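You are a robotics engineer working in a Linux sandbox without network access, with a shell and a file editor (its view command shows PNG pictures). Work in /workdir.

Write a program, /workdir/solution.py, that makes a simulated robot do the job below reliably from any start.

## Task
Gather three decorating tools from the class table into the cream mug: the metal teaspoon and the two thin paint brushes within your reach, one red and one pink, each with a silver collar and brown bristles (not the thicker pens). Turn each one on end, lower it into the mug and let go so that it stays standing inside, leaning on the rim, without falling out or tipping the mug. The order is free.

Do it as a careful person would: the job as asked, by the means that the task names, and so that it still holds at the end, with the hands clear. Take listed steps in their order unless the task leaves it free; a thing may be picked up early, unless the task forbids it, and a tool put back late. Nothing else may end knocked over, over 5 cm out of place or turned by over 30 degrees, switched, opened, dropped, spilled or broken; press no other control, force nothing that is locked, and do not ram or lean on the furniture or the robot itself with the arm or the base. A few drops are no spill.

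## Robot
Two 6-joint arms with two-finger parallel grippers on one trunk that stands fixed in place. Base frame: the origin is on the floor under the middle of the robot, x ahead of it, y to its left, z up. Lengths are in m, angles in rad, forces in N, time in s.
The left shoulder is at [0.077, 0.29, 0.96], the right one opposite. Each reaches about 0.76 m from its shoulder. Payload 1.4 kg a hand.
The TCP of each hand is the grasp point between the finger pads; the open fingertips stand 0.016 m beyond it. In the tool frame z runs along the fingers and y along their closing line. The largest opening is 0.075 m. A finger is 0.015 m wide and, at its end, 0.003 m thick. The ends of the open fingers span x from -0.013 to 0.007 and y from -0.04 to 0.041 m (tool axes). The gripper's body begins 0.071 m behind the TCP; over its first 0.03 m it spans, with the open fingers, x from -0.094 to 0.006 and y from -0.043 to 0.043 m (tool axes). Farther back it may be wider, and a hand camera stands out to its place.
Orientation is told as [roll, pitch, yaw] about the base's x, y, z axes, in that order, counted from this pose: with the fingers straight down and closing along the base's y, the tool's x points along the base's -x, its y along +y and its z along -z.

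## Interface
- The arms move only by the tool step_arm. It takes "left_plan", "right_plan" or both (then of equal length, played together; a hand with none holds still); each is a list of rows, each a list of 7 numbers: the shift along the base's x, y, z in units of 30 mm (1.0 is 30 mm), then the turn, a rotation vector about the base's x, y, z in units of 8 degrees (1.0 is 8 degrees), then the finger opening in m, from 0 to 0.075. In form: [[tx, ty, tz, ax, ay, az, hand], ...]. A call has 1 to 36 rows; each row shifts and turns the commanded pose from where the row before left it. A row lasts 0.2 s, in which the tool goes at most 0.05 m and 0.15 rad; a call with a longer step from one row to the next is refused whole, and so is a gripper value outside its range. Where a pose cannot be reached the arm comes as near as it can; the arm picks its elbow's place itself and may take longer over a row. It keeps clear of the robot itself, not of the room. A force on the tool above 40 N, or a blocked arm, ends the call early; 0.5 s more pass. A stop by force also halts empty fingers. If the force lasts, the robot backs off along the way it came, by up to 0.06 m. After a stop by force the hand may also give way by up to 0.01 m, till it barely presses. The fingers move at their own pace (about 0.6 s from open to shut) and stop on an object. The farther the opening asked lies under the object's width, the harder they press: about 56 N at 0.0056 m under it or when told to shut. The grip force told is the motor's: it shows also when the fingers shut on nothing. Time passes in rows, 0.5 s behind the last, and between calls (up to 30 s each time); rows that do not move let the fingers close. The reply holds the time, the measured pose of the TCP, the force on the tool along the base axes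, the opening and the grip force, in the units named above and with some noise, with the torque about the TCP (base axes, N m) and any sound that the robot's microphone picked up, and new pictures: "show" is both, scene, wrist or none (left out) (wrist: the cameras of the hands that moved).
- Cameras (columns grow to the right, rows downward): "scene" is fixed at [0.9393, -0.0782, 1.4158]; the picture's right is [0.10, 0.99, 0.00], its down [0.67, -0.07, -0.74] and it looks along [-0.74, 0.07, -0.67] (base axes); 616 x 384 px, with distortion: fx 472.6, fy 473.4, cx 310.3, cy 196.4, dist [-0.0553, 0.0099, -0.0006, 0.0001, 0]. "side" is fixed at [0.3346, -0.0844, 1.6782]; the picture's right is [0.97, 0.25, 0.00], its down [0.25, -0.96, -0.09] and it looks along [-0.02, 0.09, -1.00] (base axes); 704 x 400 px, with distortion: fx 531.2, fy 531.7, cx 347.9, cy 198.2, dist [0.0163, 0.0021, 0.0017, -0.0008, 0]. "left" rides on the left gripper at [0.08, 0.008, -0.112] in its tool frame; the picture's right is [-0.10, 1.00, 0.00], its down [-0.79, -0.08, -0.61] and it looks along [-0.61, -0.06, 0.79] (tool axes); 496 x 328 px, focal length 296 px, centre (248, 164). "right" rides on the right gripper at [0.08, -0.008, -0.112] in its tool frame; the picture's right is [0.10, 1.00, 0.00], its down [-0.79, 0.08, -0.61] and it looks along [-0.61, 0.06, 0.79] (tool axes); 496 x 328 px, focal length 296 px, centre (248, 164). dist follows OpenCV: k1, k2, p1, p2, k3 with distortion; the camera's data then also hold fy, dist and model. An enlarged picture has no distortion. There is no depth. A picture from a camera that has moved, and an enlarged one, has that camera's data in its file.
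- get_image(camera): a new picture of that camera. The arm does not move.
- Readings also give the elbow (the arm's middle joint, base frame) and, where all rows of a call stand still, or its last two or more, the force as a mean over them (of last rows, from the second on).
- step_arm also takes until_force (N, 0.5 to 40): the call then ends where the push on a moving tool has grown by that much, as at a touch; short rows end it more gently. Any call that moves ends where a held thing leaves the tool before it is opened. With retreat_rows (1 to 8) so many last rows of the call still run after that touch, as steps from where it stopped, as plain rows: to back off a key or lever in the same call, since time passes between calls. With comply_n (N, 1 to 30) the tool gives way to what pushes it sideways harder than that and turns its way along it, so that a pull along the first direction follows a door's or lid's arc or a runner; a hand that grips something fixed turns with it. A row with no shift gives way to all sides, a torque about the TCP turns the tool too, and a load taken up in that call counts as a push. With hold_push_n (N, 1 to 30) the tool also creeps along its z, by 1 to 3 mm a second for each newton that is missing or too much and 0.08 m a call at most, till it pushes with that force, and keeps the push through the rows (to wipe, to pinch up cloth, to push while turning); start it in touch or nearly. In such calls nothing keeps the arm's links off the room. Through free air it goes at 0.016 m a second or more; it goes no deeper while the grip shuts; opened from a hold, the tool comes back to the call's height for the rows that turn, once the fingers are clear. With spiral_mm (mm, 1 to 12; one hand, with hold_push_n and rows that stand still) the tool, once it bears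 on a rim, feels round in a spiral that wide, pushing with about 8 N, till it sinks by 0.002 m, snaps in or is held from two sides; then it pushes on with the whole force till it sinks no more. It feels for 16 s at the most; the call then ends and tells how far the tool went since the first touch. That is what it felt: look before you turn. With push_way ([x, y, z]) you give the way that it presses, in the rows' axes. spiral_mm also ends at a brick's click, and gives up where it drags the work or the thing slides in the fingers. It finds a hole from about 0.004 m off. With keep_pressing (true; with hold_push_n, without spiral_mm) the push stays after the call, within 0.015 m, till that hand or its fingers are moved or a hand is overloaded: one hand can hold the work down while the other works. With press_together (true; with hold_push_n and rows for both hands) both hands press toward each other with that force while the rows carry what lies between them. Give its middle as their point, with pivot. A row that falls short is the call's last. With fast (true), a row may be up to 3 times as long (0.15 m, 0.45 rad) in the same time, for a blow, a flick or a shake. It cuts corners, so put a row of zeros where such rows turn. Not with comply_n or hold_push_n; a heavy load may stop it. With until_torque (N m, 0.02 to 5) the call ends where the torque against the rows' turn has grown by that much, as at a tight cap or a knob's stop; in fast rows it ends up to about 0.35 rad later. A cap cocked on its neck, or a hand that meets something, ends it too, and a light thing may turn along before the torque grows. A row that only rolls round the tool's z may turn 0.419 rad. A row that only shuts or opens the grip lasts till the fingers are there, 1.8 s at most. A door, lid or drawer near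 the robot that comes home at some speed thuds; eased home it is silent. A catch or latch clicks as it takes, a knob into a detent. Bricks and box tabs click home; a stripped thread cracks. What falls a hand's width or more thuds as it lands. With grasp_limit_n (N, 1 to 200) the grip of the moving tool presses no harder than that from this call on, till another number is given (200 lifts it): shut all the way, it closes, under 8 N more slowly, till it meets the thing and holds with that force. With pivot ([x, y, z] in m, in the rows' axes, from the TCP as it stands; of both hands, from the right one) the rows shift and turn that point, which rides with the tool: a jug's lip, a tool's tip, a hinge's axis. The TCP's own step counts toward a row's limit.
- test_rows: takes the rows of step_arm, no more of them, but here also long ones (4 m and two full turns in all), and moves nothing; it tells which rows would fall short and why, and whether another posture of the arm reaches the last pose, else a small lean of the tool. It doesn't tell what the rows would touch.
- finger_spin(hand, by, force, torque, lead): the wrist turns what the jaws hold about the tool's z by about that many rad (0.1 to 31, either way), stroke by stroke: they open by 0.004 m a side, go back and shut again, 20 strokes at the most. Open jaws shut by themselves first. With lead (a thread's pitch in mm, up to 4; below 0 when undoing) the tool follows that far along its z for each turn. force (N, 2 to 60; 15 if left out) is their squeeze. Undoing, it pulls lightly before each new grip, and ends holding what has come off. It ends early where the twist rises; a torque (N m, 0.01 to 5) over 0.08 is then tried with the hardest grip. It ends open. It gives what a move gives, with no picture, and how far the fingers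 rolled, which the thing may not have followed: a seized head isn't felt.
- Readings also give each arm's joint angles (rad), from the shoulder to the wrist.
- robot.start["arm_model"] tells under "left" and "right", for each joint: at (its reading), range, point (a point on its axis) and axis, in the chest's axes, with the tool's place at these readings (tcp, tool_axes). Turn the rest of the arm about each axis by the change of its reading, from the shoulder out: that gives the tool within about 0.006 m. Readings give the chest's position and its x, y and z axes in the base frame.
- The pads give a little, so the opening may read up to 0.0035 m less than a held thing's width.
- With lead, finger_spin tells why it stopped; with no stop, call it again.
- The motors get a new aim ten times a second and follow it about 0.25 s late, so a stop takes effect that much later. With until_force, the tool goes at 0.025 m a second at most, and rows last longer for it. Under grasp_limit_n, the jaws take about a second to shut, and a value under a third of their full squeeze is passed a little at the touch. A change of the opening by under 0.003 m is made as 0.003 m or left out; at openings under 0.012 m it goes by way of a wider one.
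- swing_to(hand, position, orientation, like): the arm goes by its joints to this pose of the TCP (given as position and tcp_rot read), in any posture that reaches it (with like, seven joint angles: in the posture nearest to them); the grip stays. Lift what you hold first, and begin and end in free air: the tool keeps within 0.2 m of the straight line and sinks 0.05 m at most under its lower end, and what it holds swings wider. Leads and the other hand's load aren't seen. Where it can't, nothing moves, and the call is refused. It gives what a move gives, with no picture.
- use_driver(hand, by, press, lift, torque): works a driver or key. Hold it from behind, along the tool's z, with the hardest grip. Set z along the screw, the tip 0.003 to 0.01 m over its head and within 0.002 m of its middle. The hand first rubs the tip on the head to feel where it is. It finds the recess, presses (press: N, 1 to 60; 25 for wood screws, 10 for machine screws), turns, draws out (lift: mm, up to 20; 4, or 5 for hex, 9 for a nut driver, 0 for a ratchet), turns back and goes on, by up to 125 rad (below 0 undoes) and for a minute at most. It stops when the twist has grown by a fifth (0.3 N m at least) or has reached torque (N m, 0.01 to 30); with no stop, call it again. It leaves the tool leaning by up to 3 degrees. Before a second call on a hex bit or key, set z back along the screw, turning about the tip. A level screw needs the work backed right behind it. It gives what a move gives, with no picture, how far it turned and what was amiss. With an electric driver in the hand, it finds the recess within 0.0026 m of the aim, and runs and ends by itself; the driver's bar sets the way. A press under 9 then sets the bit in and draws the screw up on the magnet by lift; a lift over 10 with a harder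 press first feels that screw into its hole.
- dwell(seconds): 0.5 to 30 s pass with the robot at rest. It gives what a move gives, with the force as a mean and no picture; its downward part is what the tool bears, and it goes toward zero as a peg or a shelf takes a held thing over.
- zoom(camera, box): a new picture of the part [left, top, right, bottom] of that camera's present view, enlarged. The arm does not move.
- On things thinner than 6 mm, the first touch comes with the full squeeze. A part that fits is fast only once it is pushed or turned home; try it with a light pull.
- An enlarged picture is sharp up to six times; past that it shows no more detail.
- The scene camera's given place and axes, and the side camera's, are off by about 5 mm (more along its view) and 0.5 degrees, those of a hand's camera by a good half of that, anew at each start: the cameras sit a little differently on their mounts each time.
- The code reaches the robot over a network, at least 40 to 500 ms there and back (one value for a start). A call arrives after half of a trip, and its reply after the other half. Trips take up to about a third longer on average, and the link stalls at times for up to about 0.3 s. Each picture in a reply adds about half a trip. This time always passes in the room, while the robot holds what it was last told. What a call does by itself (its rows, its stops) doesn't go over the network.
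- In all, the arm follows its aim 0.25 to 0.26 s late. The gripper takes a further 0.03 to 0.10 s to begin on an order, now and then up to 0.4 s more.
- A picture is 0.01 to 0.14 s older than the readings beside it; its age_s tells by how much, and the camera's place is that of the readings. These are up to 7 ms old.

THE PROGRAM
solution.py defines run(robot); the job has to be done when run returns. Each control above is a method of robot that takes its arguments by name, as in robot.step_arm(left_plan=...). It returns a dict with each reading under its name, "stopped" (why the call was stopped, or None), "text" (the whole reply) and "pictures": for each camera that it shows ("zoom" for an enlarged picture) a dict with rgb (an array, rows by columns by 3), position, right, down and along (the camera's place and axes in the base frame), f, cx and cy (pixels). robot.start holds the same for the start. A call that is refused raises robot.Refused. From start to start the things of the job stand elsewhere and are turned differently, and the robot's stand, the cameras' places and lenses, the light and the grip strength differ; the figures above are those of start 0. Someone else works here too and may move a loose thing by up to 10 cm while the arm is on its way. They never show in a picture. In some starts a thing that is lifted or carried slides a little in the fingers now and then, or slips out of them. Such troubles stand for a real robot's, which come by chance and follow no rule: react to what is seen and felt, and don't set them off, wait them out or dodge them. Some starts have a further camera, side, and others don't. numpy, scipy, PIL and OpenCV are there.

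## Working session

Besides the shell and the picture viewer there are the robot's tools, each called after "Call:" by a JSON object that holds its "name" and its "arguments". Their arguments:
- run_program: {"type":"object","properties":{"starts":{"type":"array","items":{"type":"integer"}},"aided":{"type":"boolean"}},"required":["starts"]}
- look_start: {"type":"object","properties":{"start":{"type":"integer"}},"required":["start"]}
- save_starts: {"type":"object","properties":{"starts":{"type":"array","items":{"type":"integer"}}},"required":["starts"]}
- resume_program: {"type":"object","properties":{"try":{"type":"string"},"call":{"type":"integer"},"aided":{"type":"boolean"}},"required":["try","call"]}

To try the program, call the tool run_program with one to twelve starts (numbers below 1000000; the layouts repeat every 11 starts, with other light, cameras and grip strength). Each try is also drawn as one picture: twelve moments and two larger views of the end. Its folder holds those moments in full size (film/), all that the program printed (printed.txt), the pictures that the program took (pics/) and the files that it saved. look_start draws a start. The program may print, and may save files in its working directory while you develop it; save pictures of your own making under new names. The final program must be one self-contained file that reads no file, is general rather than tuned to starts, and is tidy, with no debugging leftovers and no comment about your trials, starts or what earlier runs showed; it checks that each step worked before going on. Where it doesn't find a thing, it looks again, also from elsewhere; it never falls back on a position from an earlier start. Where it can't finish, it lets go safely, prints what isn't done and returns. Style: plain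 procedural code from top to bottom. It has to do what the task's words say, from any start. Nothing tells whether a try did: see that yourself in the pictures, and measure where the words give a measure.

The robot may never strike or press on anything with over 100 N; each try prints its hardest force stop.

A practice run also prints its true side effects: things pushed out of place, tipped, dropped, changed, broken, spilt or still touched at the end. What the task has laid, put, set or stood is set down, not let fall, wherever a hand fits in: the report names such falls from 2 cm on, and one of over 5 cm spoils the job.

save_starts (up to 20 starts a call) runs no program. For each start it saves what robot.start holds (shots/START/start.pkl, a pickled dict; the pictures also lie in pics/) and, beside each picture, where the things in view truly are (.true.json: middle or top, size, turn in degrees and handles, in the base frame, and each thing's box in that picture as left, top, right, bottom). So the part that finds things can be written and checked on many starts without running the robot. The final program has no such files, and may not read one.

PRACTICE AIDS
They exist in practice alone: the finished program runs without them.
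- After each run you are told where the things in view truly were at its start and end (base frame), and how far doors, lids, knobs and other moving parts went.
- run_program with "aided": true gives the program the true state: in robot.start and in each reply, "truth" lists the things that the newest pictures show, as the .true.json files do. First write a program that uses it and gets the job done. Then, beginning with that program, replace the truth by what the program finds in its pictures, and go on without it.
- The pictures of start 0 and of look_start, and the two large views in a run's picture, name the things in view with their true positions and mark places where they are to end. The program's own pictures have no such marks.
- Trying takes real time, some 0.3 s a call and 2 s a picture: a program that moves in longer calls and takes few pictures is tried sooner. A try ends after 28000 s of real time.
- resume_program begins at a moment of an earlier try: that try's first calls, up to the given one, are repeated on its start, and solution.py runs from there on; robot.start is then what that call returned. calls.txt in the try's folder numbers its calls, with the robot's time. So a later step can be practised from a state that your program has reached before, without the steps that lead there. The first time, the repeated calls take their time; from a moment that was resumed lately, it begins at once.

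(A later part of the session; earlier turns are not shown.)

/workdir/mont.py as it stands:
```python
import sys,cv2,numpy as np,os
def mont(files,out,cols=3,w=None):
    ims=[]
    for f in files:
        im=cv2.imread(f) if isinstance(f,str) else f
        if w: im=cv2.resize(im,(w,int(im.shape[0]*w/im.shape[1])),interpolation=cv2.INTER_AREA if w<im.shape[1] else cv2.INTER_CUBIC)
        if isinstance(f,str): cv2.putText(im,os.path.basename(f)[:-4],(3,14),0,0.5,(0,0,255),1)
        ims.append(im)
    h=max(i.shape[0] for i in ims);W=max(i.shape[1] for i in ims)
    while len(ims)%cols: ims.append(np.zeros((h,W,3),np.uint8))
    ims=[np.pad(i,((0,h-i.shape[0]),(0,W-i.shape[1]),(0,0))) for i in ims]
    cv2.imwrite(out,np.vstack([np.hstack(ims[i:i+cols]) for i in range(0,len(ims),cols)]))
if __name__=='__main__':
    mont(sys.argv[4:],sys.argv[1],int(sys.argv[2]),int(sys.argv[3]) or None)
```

```bash
cd /workdir && ls && wc -l src/*.py solution.py
```

```text
ba.py
build.py
calls.py
dev
ends.py
feas.py
fit.py
geo.py
hp.py
kin.py
lay.py
mkbench.py
mont.py
mz.py
pics
runs
shots
show.py
solution.py
src
start0
summ.py
t1.py
t10.py
t11.py
t12.py
t13.py
t14.py
t15.py
t16.py
t17.py
t18.py
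t19.py
t2.py
t20.py
t21.py
t22.py
t23.py
t24.py
t25.py
t26.py
t27.py
t28.py
t29.py
t3.py
t30.py
t31.py
t32.py
t33.py
t34.py
t35.py
t36.py
t37.py
t38.py
t39.py
t4.py
t40.py
t41.py
t42.py
t43.py
t44.py
t45.py
t46.py
t47.py
t48.py
t49.py
t5.py
t50.py
t51.py
t52.py
t53.py
t54.py
t55.py
t56.py
t57.py
t6.py
t60.py
t61.py
t62.py
t63.py
t64.py
t65.py
t66.py
t67.py
t68.py
t69.py
t69b.py
t7.py
t70.py
t71.py
t72.py
t73.py
t74.py
t75.py
t76.py
t77.py
t78.py
t79.py
t8.py
t8s.py
t9.py
tips.py
v
   455 src/a_core.py
   356 src/b_vision.py
   313 src/c_plan.py
   183 src/d_act.py
   232 src/e_run.py
  1626 solution.py
  3165 total
```

```bash
cd /workdir && cat src/e_run.py && cat src/d_act.py
```

```text
# ------------------------------------------------------------------ handling
# Each step gives None when it has worked, or else says what went wrong.

ATTEMPTS, SEARCHES = 9, 3
NOT_FOUND = "it was not found on the table"


def move(rig, hand, places, axes, pace, **options):
    """Move through places with the hand's axes kept, then take out what the soft joints fell short."""
    waypoints = [nearest_joints(hand, place, axes) for place in places]
    return follow(rig, hand, waypoints, pace, **options) or follow(rig, hand, waypoints[-1:], 0.01)


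def over(position, *heights):
    return position + np.array(heights)[:, None] * UP


def holding(rig, hand):
    return rig["opening"][hand] == 0 and rig["reply"][hand + "_opening"] > 0.0002


def carry(rig, pick, place, axes):
    """Take the hand to a pose, keeping the held tool clear of the things on the table."""
    load = pick["grip"]["foot"] + np.linspace(0, LENGTH[pick["name"]], 5)[:, None] * pick["grip"]["rise"]
    return travel(rig, pick["hand"], nearest_joints(pick["hand"], place, axes), load)


def aim(rig, pick):
    """Bring the open fingers just over the tool, correcting its place from above and from close by.

    If the close look leaves doubt, the hand goes up again to see whether the tool has been moved.
    """
    name, hand, sighted = pick["name"], pick["hand"], pick["tail"]
    for sure in (SURE[name]["close"], SURE[name]["close"] / 2):
        axes = pick_pose(pick)[1]
        rig["opening"][hand] = HOLDS[pick["hold"]]["open"]
        if travel(rig, hand, nearest_joints(hand, hover_place(pick, axes), axes)):
            return "the way to it was blocked"
        pose, score = refind_lying(registered(rig, hand_view(rig, hand)), name, pick["tail"], pick["way"])
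        if score < SURE[name]["again"]:
            rig["missed"][name].append(sighted)
            return "it no longer lay where it had been seen"
        # The slanting view tells the place along the tool less well than the place across it.
        pick.update(pose, tail=pose["tail"] + (pick["tail"] - pose["tail"]) @ pose["way"] / 2 * pose["way"])
        position, axes, _ = pick_pose(pick)
        if joint_room(joints_for(hand, position, axes)) < 0.01:
            return "it lay just out of reach"
        if move(rig, hand, over(position, 0.04, 0.018), axes, 0.025):
            return "the way down to it was blocked"
        close, score = refind_lying(hand_view(rig, hand), name, pick["tail"], pick["way"])
        if score >= sure:
            before, now = ((seen["tail"] - position) @ np.cross(UP, seen["way"]) for seen in (pose, close))
            pick["tail"] = pick["tail"] + np.clip(now - before, -0.006, 0.006) * np.cross(UP, pose["way"])
            break
    return None


def pinch(rig, pick):
    """Feel for the table with the fingertips, close them on the tool and lift it."""
    hand, hold = pick["hand"], HOLDS[pick["hold"]]
    position, axes, pick["grip"] = pick_pose(pick)
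    stop = follow(rig, hand, [nearest_joints(hand, position + 0.004 * UP, axes)], 0.005)
    for opening, then in ((hold["open"], hold["near"]), (hold["near"], 0.0)):
        ease_off = [[0, 0, 0.004 / ROW_SHIFT, 0, 0, 0, opening], still(opening), still(opening)]
        stop = (stop or step(rig, hand, [still(opening)] * 5, hold_push_n=3, push_way=[0, 0, -1])
                or step(rig, hand, ease_off) or set_opening(rig, hand, then))
    if stop or not hold["widths"][0] < rig["reply"][hand + "_opening"] < hold["widths"][1]:
        set_opening(rig, hand, hold["open"])
        return "the fingers did not close squarely on it"
    follow(rig, hand, [nearest_joints(hand, place, axes) for place in over(position, 0.04, 0.09)], 0.02)
    return None if holding(rig, hand) else "it slipped out as it was lifted"


def watch_grip(rig, pick, view):
    """Correct the grip from a scene view of the held tool, unless it is seen end on; gives how far its foot slid.

    The farther it seems to have slid, the more clearly the view has to show it.
    """
    name, hand = pick["name"], pick["hand"]
    position, axes = tool_pose(hand, true_joints(rig, hand))
    if side_on(view["at"], position, axes @ pick["grip"]["rise"]) < 0.2:
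        return 0.0
    opening = rig["reply"][hand + "_opening"]
    grip, score = find_held(view, rig["survey"], name, pick["grip"], (position, axes), opening, rig["mug"])
    slid = norm(grip["foot"] - pick["grip"]["foot"])
    if score < SURE[name]["held"] + 0.13 * soft(slid, SHIFTED / 2, 2 * SHIFTED):
        return 0.0
    pick["grip"] = grip
    return slid


def expect_in_mug(rig, pick):
    """Note that the tool may now stand in the mug, leaning the way that it was held."""
    lean = tool_pose(pick["hand"], true_joints(rig, pick["hand"]))[1] @ pick["grip"]["rise"]
    toward = np.arctan2(lean[1:2], lean[:1])
    feet, rises = leaning(-0.02 * heading(toward)[:, :2], toward, 0.031)
    rig["standing"][pick["name"]] = {"foot": feet[0], "rise": rises[0], "by_head": pick["by_head"], "seen": False}


def lower_into_mug(rig, pick):
    """Turn the held tool on end over the mug and lower it in by stages; start again if the mug or the grip shifts."""
    name, hand = pick["name"], pick["hand"]
    for _ in range(5):
        cost, axes, shift = plan_release(rig, hand, name, pick["grip"])
        if cost > TOO_COSTLY:
            return "the mug could not be reached with it"
        passed = []
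        for height in (mug_top(rig) + 0.03, MUG_RIM + 0.01, MUG_RIM - 0.035, MUG_FLOOR + DROP):
            place = insertion(rig, pick["grip"], axes[None], shift, [height])[0][0, 0]
            if passed:
                stop = move(rig, hand, [place], axes, 0.015, until_force=18)
            else:
                stop = carry(rig, pick, place, axes) or move(rig, hand, [place], axes, 0.01)
            passed.append(place)
            if not holding(rig, hand):
                expect_in_mug(rig, pick)
                return None if height < MUG_RIM else "it slipped out on the way to the mug"
            short = tool_pose(hand, true_joints(rig, hand))[0][2] - place[2]
            if stop and (short > 0.015 or len(passed) == 1):
                break
            view, moved = watch_mug(rig)
            if moved is None and len(passed) == 1 and not pick["unseen"]:
                pick["unseen"] = True
                return "the mug was not in sight"
            if (moved or 0) > SHIFTED or (height > MUG_RIM and watch_grip(rig, pick, view) > 2 * SHIFTED):
                break
        else:
            return None
        if len(passed) > 1:
            move(rig, hand, passed[-2::-1], axes, 0.015)
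    return "it could not be lowered into the mug"


def let_go(rig, pick):
    """Open the fingers in the mug and draw them back from the tool, which falls over against the rim."""
    hand = pick["hand"]
    position, axes = tool_pose(hand, true_joints(rig, hand))
    set_opening(rig, hand, HOLDS[pick["hold"]]["open"])
    way_out = over(position + backing_off(axes), 0, 0.065)
    follow(rig, hand, [nearest_joints(hand, place, axes) for place in way_out], 0.02)
    expect_in_mug(rig, pick)


def put_back(rig, pick):
    """Lay the held tool down at the pick's place."""
    hand = pick["hand"]
    position, axes, _ = pick_pose(pick)
    for _ in range(3):
        stop = carry(rig, pick, position + 0.09 * UP, axes)
        if not holding(rig, hand):
            return
        if not stop:
            break
    move(rig, hand, over(position, 0.04, 0.006), axes, 0.015)
    set_opening(rig, hand, HOLDS[pick["hold"]]["open"])


def withdraw(rig, pick):
    """Lift the empty fingers straight off the table."""
    hand = pick["hand"]
    position, axes = tool_pose(hand, true_joints(rig, hand))
    rig["opening"][hand] = HOLDS[pick["hold"]]["open"]
    if position[2] < CLUTTER_TOP:
        follow(rig, hand, [nearest_joints(hand, position + 0.07 * UP, axes)], 0.025)


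def gather(rig, name, earlier):
    """One attempt to find a tool and stand it in the mug; earlier holds the picks of the attempts before."""
    pose = locate(rig, name, earlier[-1]["tail"] if earlier else WORK_MIDDLE)
    if pose is None:
        return NOT_FOUND
    failed = [before for before in earlier if "grip" in before or norm(before["tail"] - pose["tail"]) < SAME_PLACE]
    pick = plan_pick(rig, name, pose, [(before["hand"], before["hold"]) for before in failed])
    if pick is None:
        return "no hand can take it to the mug from where it lies"
    pick["unseen"] = any(before["unseen"] for before in earlier)
    earlier.append(pick)
    trouble = aim(rig, pick)
    if trouble is None:
        rig["standing"].pop(name, None)
        trouble = pinch(rig, pick)
    if trouble is None and "laid" in pick:
        pick.update(pick["laid"])
        trouble = "it had to be laid down nearer first"
    trouble = trouble or lower_into_mug(rig, pick)
    if trouble is None:
        let_go(rig, pick)
        return None
    if holding(rig, pick["hand"]):
        put_back(rig, pick)
    withdraw(rig, pick)
    return trouble


def let_settle(rig):
    """Give the tools in the mug time to come to rest, with the hands clear of them."""
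    for hand in SIDE:
        park(rig, hand)
    rig["robot"].dwell(seconds=30)


def gather_all(rig):
    """Take the tools in turn, each for a few attempts at a time; says what is left undone."""
    picks, troubles = {name: [] for name in LENGTH}, {name: [] for name in LENGTH}
    while True:
        waiting = [name for name in LENGTH if not rig["standing"].get(name, {}).get("seen")]
        worth_trying = [name for name in waiting
                        if len(troubles[name]) < ATTEMPTS and troubles[name].count(NOT_FOUND) < SEARCHES]
        if not worth_trying:
            return [f"the {name} is not seen standing in the mug: {troubles[name][-1]}" for name in waiting]
        name = min(worth_trying, key=lambda tool: len(troubles[tool]) // 3)
        trouble = gather(rig, name, picks[name])
        troubles[name].append(trouble or "it was let go there")
        if trouble:
            print(f"The {name}: {trouble}.")
        elif waiting == [name]:
            let_settle(rig)
        look = check_mug if trouble in (None, NOT_FOUND) and name in rig["standing"] else survey
        if not look(rig):
            return ["the mug is no longer seen standing on the table"]


def run(robot):
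    rig = make_rig(robot)
    trouble = get_ready(rig)
    undone = [f"nothing was gathered, because {trouble}"] if trouble else gather_all(rig)
    for hand in SIDE:
        park(rig, hand)
    for part in undone:
        print(f"Not done: {part}.")
    if not undone:
        print("The teaspoon and both brushes stand in the mug.")
# ------------------------------------------------------------------ looking

WORK_AREA = np.stack(grid([0.16, 0.82], [-0.5, 0.5], [TABLE, TABLE + 0.1]), -1)
WORK_MIDDLE = np.array([0.5, 0.0, TABLE])
SURE_OF_MUG, LIKE_THE_MUG = 0.56, 0.43
SHIFTED, SAME_PLACE = 0.012, 0.024
SURE = {"teaspoon": {"lying": 0.39, "again": 0.23, "close": 0.3, "held": 0.13, "standing": 0.08},
        "red brush": {"lying": 0.66, "again": 0.4, "close": 0.32, "held": 0.3, "standing": 0.13},
        "pink brush": {"lying": 0.66, "again": 0.4, "close": 0.32, "held": 0.3, "standing": 0.13}}


def park(rig, hand):
    goal = parking_place(rig, hand)
    for _ in range(2):
        if np.abs(true_joints(rig, hand) - goal).max() > 0.2:
            follow(rig, hand, route(rig, hand, goal), 0.045)


def travel(rig, hand, goal, load=None):
    """Take one arm to the goal with the other one out of its way; gives the reason for a stop, or None."""
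    park(rig, "left" if hand == "right" else "right")
    return follow(rig, hand, route(rig, hand, goal, load), 0.045 if load is None else 0.035)


def look_at(rig, hand, spot, roll=None):
    """Take a hand picture of a spot from above; None if the arm cannot get there."""
    goal = viewpoint(rig, hand, spot, roll)
    if goal is None or travel(rig, hand, goal):
        return None
    if rig["opening"][hand] < WIDE_OPEN:
        set_opening(rig, hand, WIDE_OPEN)
    return hand_view(rig, hand)


def nearer_hand(rig, spot):
    return min(rig["hands"], key=lambda hand: norm(spot - shoulder(hand)))


def registered(rig, view):
    return register(rig, view) or calibrated(rig, view)


def patterned_spots(rig, hand):
    """Places on the table with much pattern that the hand's camera can look at, best first."""
    view = calibrated(rig, rig["survey"])
    points = plane_points(WORK_MIDDLE, 0.45, 0.0015, TABLE)
    pattern, _ = texture(view, points)
    light = sample(view, balanced(view), points)[0].min(2) > -0.45
    worth = blur(np.minimum(np.abs(pattern), 0.4) * light, 35)[::20, ::20].ravel()
    spots = points[::20, ::20].reshape(-1, 3)
    worth *= soft(norm(spots - shoulder(hand)), 0.85, 0.55) * soft(norm(spots - WORK_MIDDLE), 0.6, 0.2)
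    chosen = []
    for _ in range(3):
        chosen.append(spots[worth.argmax()])
        worth *= norm(spots - chosen[-1]) > 0.1
    return chosen


def calibrate(rig, hand):
    """Register hand pictures taken with the wrist rolled three ways; tells whether enough of them fitted."""
    views, fitted = [], 0
    spots = patterned_spots(rig, hand)
    for spot, roll in zip(2 * spots, [-1.5, 0, 1.5, 0.7, -0.7, 0]):
        view = look_at(rig, hand, spot, roll)
        if view is not None:
            views.append(view)
            fitted += register(rig, view, coarse=True) is not None
        if fitted == 3:
            break
    park(rig, hand)
    if fitted < 2:
        return False
    rig["cast"][hand] = colour_cast(views)
    return register_fingertips(rig, views)


def search(rig, find, sure, near, place_of):
    """Try a finder on hand pictures all over the table, from a likely place outward; a glimpse gets a second look."""
    for spot in [near] + sorted(SEARCH_SPOTS, key=lambda place: norm(place - near)):
        for _ in range(2):
            view = look_at(rig, nearer_hand(rig, spot), spot)
            found, score = (None, 0) if view is None else find(registered(rig, view), spot, 0.2)
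            if score >= sure:
                return found
            if score < sure / 2:
                break
            spot = place_of(found)
    return None


def search_mug(rig):
    """Look for the mug with the hands' cameras, first where it is thought to be; tells whether it was found."""
    mug = search(rig, find_mug, SURE_OF_MUG, WORK_MIDDLE if rig["mug"] is None else rig["mug"], np.array)
    if mug is not None:
        rig["mug"] = mug
    return mug is not None


def track_mug(rig, view):
    """Find the mug near its last place; gives how far it has moved, or None if the view does not show it."""
    mug, score = find_mug(view, rig["mug"], 0.13)
    if score < LIKE_THE_MUG or (score < SURE_OF_MUG and norm(mug - rig["mug"]) > SHIFTED):
        return None
    moved, rig["mug"] = norm(mug - rig["mug"]), mug
    return moved


def picture_table(rig):
    for hand in SIDE:
        park(rig, hand)
    rig["survey"] = scene_view(rig, WORK_AREA)
    rig["cast"]["scene"] = colour_cast([rig["survey"]])


def survey(rig):
    """Picture the table with the arms out of the way and find the mug again; tells whether it was found."""
    picture_table(rig)
    return track_mug(rig, rig["survey"]) is not None or search_mug(rig)


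def get_ready(rig):
    """Calibrate the cameras and make sure of the mug from above; says what went wrong, or gives None."""
    picture_table(rig)
    mug, score = find_mug(rig["survey"], WORK_MIDDLE, 0.55)
    if score >= LIKE_THE_MUG:
        rig["mug"] = mug
    rig["hands"] = [hand for hand in SIDE if calibrate(rig, hand)]
    if not rig["hands"]:
        return "the cameras could not be matched with each other"
    return None if search_mug(rig) and check_mug(rig) else "the mug was not found"


def find_on_table(rig, name, view, centre, half):
    """Like find_lying, but blind to the mug and to what stands in it."""
    body = [rig["mug"] + MUG_OUTER * AROUND + height * UP for height in (0, MUG_RIM - TABLE)]
    return find_lying(without(view, np.vstack(body + [standing_points(rig, MUG_RIM)])), name, centre, half)


def seen_lying(rig, name):
    """The tool's pose on the table as the survey shows it, or None. Places where a hand has missed it do not count."""
    pose, score = find_on_table(rig, name, rig["survey"], WORK_MIDDLE, 0.55)
    if score < SURE[name]["lying"] or any(norm(pose["tail"] - tail) < SAME_PLACE for tail in rig["missed"][name]):
        return None
    return pose


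def locate(rig, name, near):
    """A lying tool's pose from the scene camera or else from the hands' cameras; None if it is found nowhere."""
    return (seen_lying(rig, name)
            or search(rig, partial(find_on_table, rig, name), SURE[name]["lying"], near, partial(middle_of, name)))


def watch_mug(rig):
    """Picture the mug and the space over it. Gives the view and how far the mug has moved, None if it is not seen."""
    view = scene_view(rig, rig["mug"] + np.stack(grid([-0.12, 0.12], [-0.12, 0.12], [0.09, 0.26]), -1))
    return view, track_mug(rig, view)


def check_mug(rig):
    """Look into the mug from above and from the side, and note which tools stand in it and how they lean.

    Tells whether the mug was found. The brushes come first and are then masked, as the spoon has no colour of its own.
    """
    above = look_at(rig, nearer_hand(rig, rig["mug"]), rig["mug"] + (MUG_RIM - TABLE) * UP)
    if not survey(rig):
        return False
    views, mugs = [rig["survey"]], [rig["mug"]]
    if above is not None:
        mug, score = find_mug(above, rig["mug"], 0.03)
        if score >= SURE_OF_MUG:
            views, mugs = views + [above], mugs + [mug]
    if "handle" not in rig:
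        rig["handle"] = find_handle(views, mugs)
    brushes = []
    for name in sorted(rig["standing"], key=lambda tool: tool == "teaspoon"):
        expected, sure = rig["standing"][name], SURE[name]["standing"]
        tool, score = find_standing(views, mugs, name, expected, brushes if name == "teaspoon" else [])
        # A tool that has stood there before may now be half covered by the others.
        seen = score >= (sure / 3 if expected["seen"] else sure) and seen_lying(rig, name) is None
        rig["standing"][name] = dict(tool if seen and score >= sure else expected, seen=seen)
        if seen:
            brushes.append(tool["foot"] + np.outer([0, LENGTH[name]], tool["rise"]))
    return True
```

```bash
cd /workdir && ls runs | tail -15 && ls runs/041_start4009 && cat runs/041_start4009/printed.txt | head -60 && cat dev/trace.py && cat dev/lib.py
```

```text
038_start3009
039_start31001
040_start97073
041_start3006
041_start4001
041_start4002
041_start4003
041_start4004
041_start4005
041_start4006
041_start4007
041_start4008
041_start4009
041_start4010
041_start4011
cal.pkl
calls.txt
film
film.png
log.pkl
pics
printed.txt
solution.py
. handle2 [-120]
teas r bowl t31 r0 h0.44 n0.40 o27.4 m3 held0.38 d11 o27.4 m1 held0.36 d1 o27.4 m1 m0 L0 T2:0.13
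The teaspoon: no hand can take it to the mug from where it lies.
The teaspoon: no hand can take it to the mug from where it lies.
red  l tail t31 r0 h0.72 n0.71 o2.7 m1 held0.84 d4 o2.7 m1 held0.81 d4 o2.7 m1 m0 L12 R2:0.49 T2:0.22
pink l collar t-10 r0 h0.75 n0.52 o4.2 m0 held0.96 d8 o4.2 m0 held0.93 d2 o4.2 m0 m0 L22 R2:0.50 P2:0.61 T2:0.16
The teaspoon: no hand can take it to the mug from where it lies.
The teaspoon: no hand can take it to the mug from where it lies.
The teaspoon: no hand can take it to the mug from where it lies.
The teaspoon: no hand can take it to the mug from where it lies.
The teaspoon: no hand can take it to the mug from where it lies.
The teaspoon: no hand can take it to the mug from where it lies.
Not done: the teaspoon is not seen standing in the mug: no hand can take it to the mug from where it lies.
cpu 121.4
EV = []
_rig = {}
_line = []
def _flush():
    if _line: print(' '.join(_line)); _line.clear()
def _wrap(fname, after):
    f = globals()[fname]
    def g(*a, **k):
        r = f(*a, **k); after(r, *a, **k); return r
    globals()[fname] = g
def _ev(tag, **kw):
    rig = _rig['rig']
    EV.append(dict(tag=tag, call=len(LOG) - 1, error=rig["error"].copy(), mug=None if rig["mug"] is None else rig["mug"].copy(), standing=dict(rig["standing"]), **dict(_rig.get('now', {}), **kw)))
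_wrap('make_rig', lambda r, *a: _rig.update(rig=r))
def _planned(p, rig, name, *a):
    _flush()
    if p:
        _rig['now'] = dict(name=name, hand=p['hand'])
        _line.append('%s %s %s t%.0f r%.0f' % (name[:4], p['hand'][0], p['hold'], np.degrees(p['tilt']), np.degrees(p['roll'])))
_wrap('plan_pick', _planned)
def _refound(r, view, name, tail, way):
    near = view['tool'][0][2] < TABLE + 0.06
    _ev('near' if near else 'hover', tail=tail, way=way, found=r); _line.append('%s%.2f' % ('n' if near else 'h', r[1]))
_wrap('refind_lying', _refound)
def _opened(r, rig, hand, opening, **k):
    if opening == 0: _line.append('o%.1f' % (1000 * rig['reply'][hand + '_opening']))
_wrap('set_opening', _opened)
def _held(r, view, before, name, grip, pose, opening, mug):
    _ev('entry', grip=grip, found=r); _line.append('held%.2f d%.0f o%.1f' % (r[1], 1000 * norm(r[0]['foot'] - grip['foot']), 1000 * opening))
_wrap('find_held', _held)
def _watched(r, rig): _ev('watch', moved=r[1]); _line.append('m?' if r[1] is None else 'm%.0f' % (1000 * r[1]))
_wrap('watch_mug', _watched)
def _stood(r, views, mugs, name, expected, others):
    _ev('stand', name=name, found=r, expected=expected); _line.append('%s%d:%.2f' % (name[0].upper(), len(views), r[1]))
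_wrap('find_standing', _stood)
def _looked(r, rig, hand, spot, roll=None):
    if r is not None: _ev('cal' if roll is not None else 'above' if spot[2] > TABLE + 0.01 else 'search', hand=hand)
    if roll is None and spot[2] < TABLE + 0.01: _line.append('.')
_wrap('look_at', _looked)
_wrap('picture_table', lambda r, rig: _ev('scene'))
_wrap('calibrate', lambda r, rig, hand: r or _line.append('NOCAL ' + hand))
def _released(r, rig, pick):
    p, R = tool_pose(pick['hand'], true_joints(rig, pick['hand'])); _line.append('L%.0f' % np.degrees(np.arccos((R @ pick['grip']['rise'])[2])))
_wrap('let_go', _released)
_run = run
def run(robot):
    try: _run(robot)
    finally:
        _flush(); _pickle.dump((_rig['rig']['error'], _rig['rig']['doubt'], EV), open('cal.pkl', 'wb'))
_step = step
def step(rig, hand, rows, **options):
    r = _step(rig, hand, rows, **options)
    if r: _line.append('STOP(%s)' % str(r)[:40])
    return r
_wrap('find_handle', lambda r, views, mugs: _line.append('handle%d %s' % (len(views), np.degrees(np.arctan2(r[4::9, 1], r[4::9, 0])).round().astype(int).tolist())))
import pickle,glob,sys,os,time,numpy as np,cv2
sys.path.insert(0,'/workdir')
from mont import mont
np.set_printoptions(precision=3,suppress=True,linewidth=200)
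def load_src(g):
    for f in sorted(glob.glob('/workdir/src/*.py')): exec(compile(open(f).read(),f,'exec'),g)
load_src(globals())
class Fake:
    def __init__(s,start): s.start=start
def truth_of(reply):
    T={}
    for t in reply.get('truth') or []:
        if t['name'] in('paint brush','teaspoon','mug') and t['size'][0] in(0.136,0.156,0.14,0.116):
            k={0.136:'red',0.156:'pink',0.14:'spoon',0.116:'mug'}[t['size'][0]];u=heading(np.radians(t['yaw']));c=np.array(t['centre'])
            T[k]=(c-0.019*u if k=='mug' else c,u)
    return T
import feas
LAY=None
def layout(s):
    global LAY
    if LAY is None:
        d=os.getcwd();os.chdir('/workdir');LAY=feas.layouts();os.chdir(d)
    return LAY[s%11]
def load(run,cal=True):
    log=pickle.load(open(f'/workdir/runs/{run}/log.pkl','rb'))
    rig=make_rig(Fake(log[0][2]))
    if cal and os.path.exists(f'/workdir/runs/{run}/cal.pkl'): rig['error'],rig['doubt']=pickle.load(open(f'/workdir/runs/{run}/cal.pkl','rb'))[:2]
    views=[]
    for i,(name,kw,r) in enumerate(log[1:],1):
        if 'left_joint angles' in r: rig['reply']=r
        for cam,p in (r.get('pictures') or {}).items():
            v=make_view(rig,kw['camera'] if cam=='zoom' else cam,p);v['call']=i;v['zoom']=cam=='zoom';v['reply']=rig['reply'];views.append(v)
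    z=[]
    for name,kw,r in log[1:]:
        if name=='zoom': z.append(r['pictures']['zoom'])
        elif z: break
    rig['survey']=make_view(rig,'scene',stitched(z))
    rig['cast']['scene']=colour_cast([rig['survey']])
    for h in SIDE:
        vs=[v for v in views if v['camera']==h and not v['zoom']][:3]
        if vs: rig['cast'][h]=colour_cast(vs)
    for v in views: v['cast']=rig['cast'].get(v['camera'])
    return rig,views,log
def bgr(x): return np.ascontiguousarray(np.clip(x[...,::-1],0,255).astype(np.uint8))
def zoom_views(rig, log):
    """call -> stitched scene view (keyed by the last call of each run of zooms), with the reply before it"""
    out={};z=[];reply=log[0][2]
    for i,(name,kw,r) in enumerate(log[1:]+[('end',{}, {})],1):
        if name=='zoom' and kw['camera']=='scene': z.append(r['pictures']['zoom']);tr=r.get('truth');continue
        if z: v=make_view(rig,'scene',stitched(z));v['reply']=reply;v['truth']=tr;v['call']=i-1;out[i-1]=v;z=[]
        if 'left_joint angles' in r: reply=r
    return out
def draw_line(im,view,a,b,col,k=1):
    p=project(view,np.array([a,b]))*k
    cv2.line(im,tuple(p[0].astype(int)),tuple(p[1].astype(int)),col,1,cv2.LINE_AA);cv2.circle(im,tuple(p[0].astype(int)),3,col,1)
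def events(run): return pickle.load(open(f'/workdir/runs/{run}/cal.pkl','rb'))[2]
KEY={'teaspoon':0.14,'red brush':0.136,'pink brush':0.156,'mug':0.116}
def true_thing(reply,name):
    for t in reply.get('truth') or []:
        if t['name']=={'teaspoon':'teaspoon','mug':'mug'}.get(name,'paint brush') and abs(max(t['size'])-KEY[name])<0.0015 and (name!='mug' or abs(t['centre'][2]-0.779)<0.01): return t
HANDLE_TOP,HANDLE_OUT=TABLE+0.086,0.077
def true_handle(s): return HANDLES[AROUND@layout(s)['mug'][1]>np.cos(np.radians(13))].reshape(-1,3)
```

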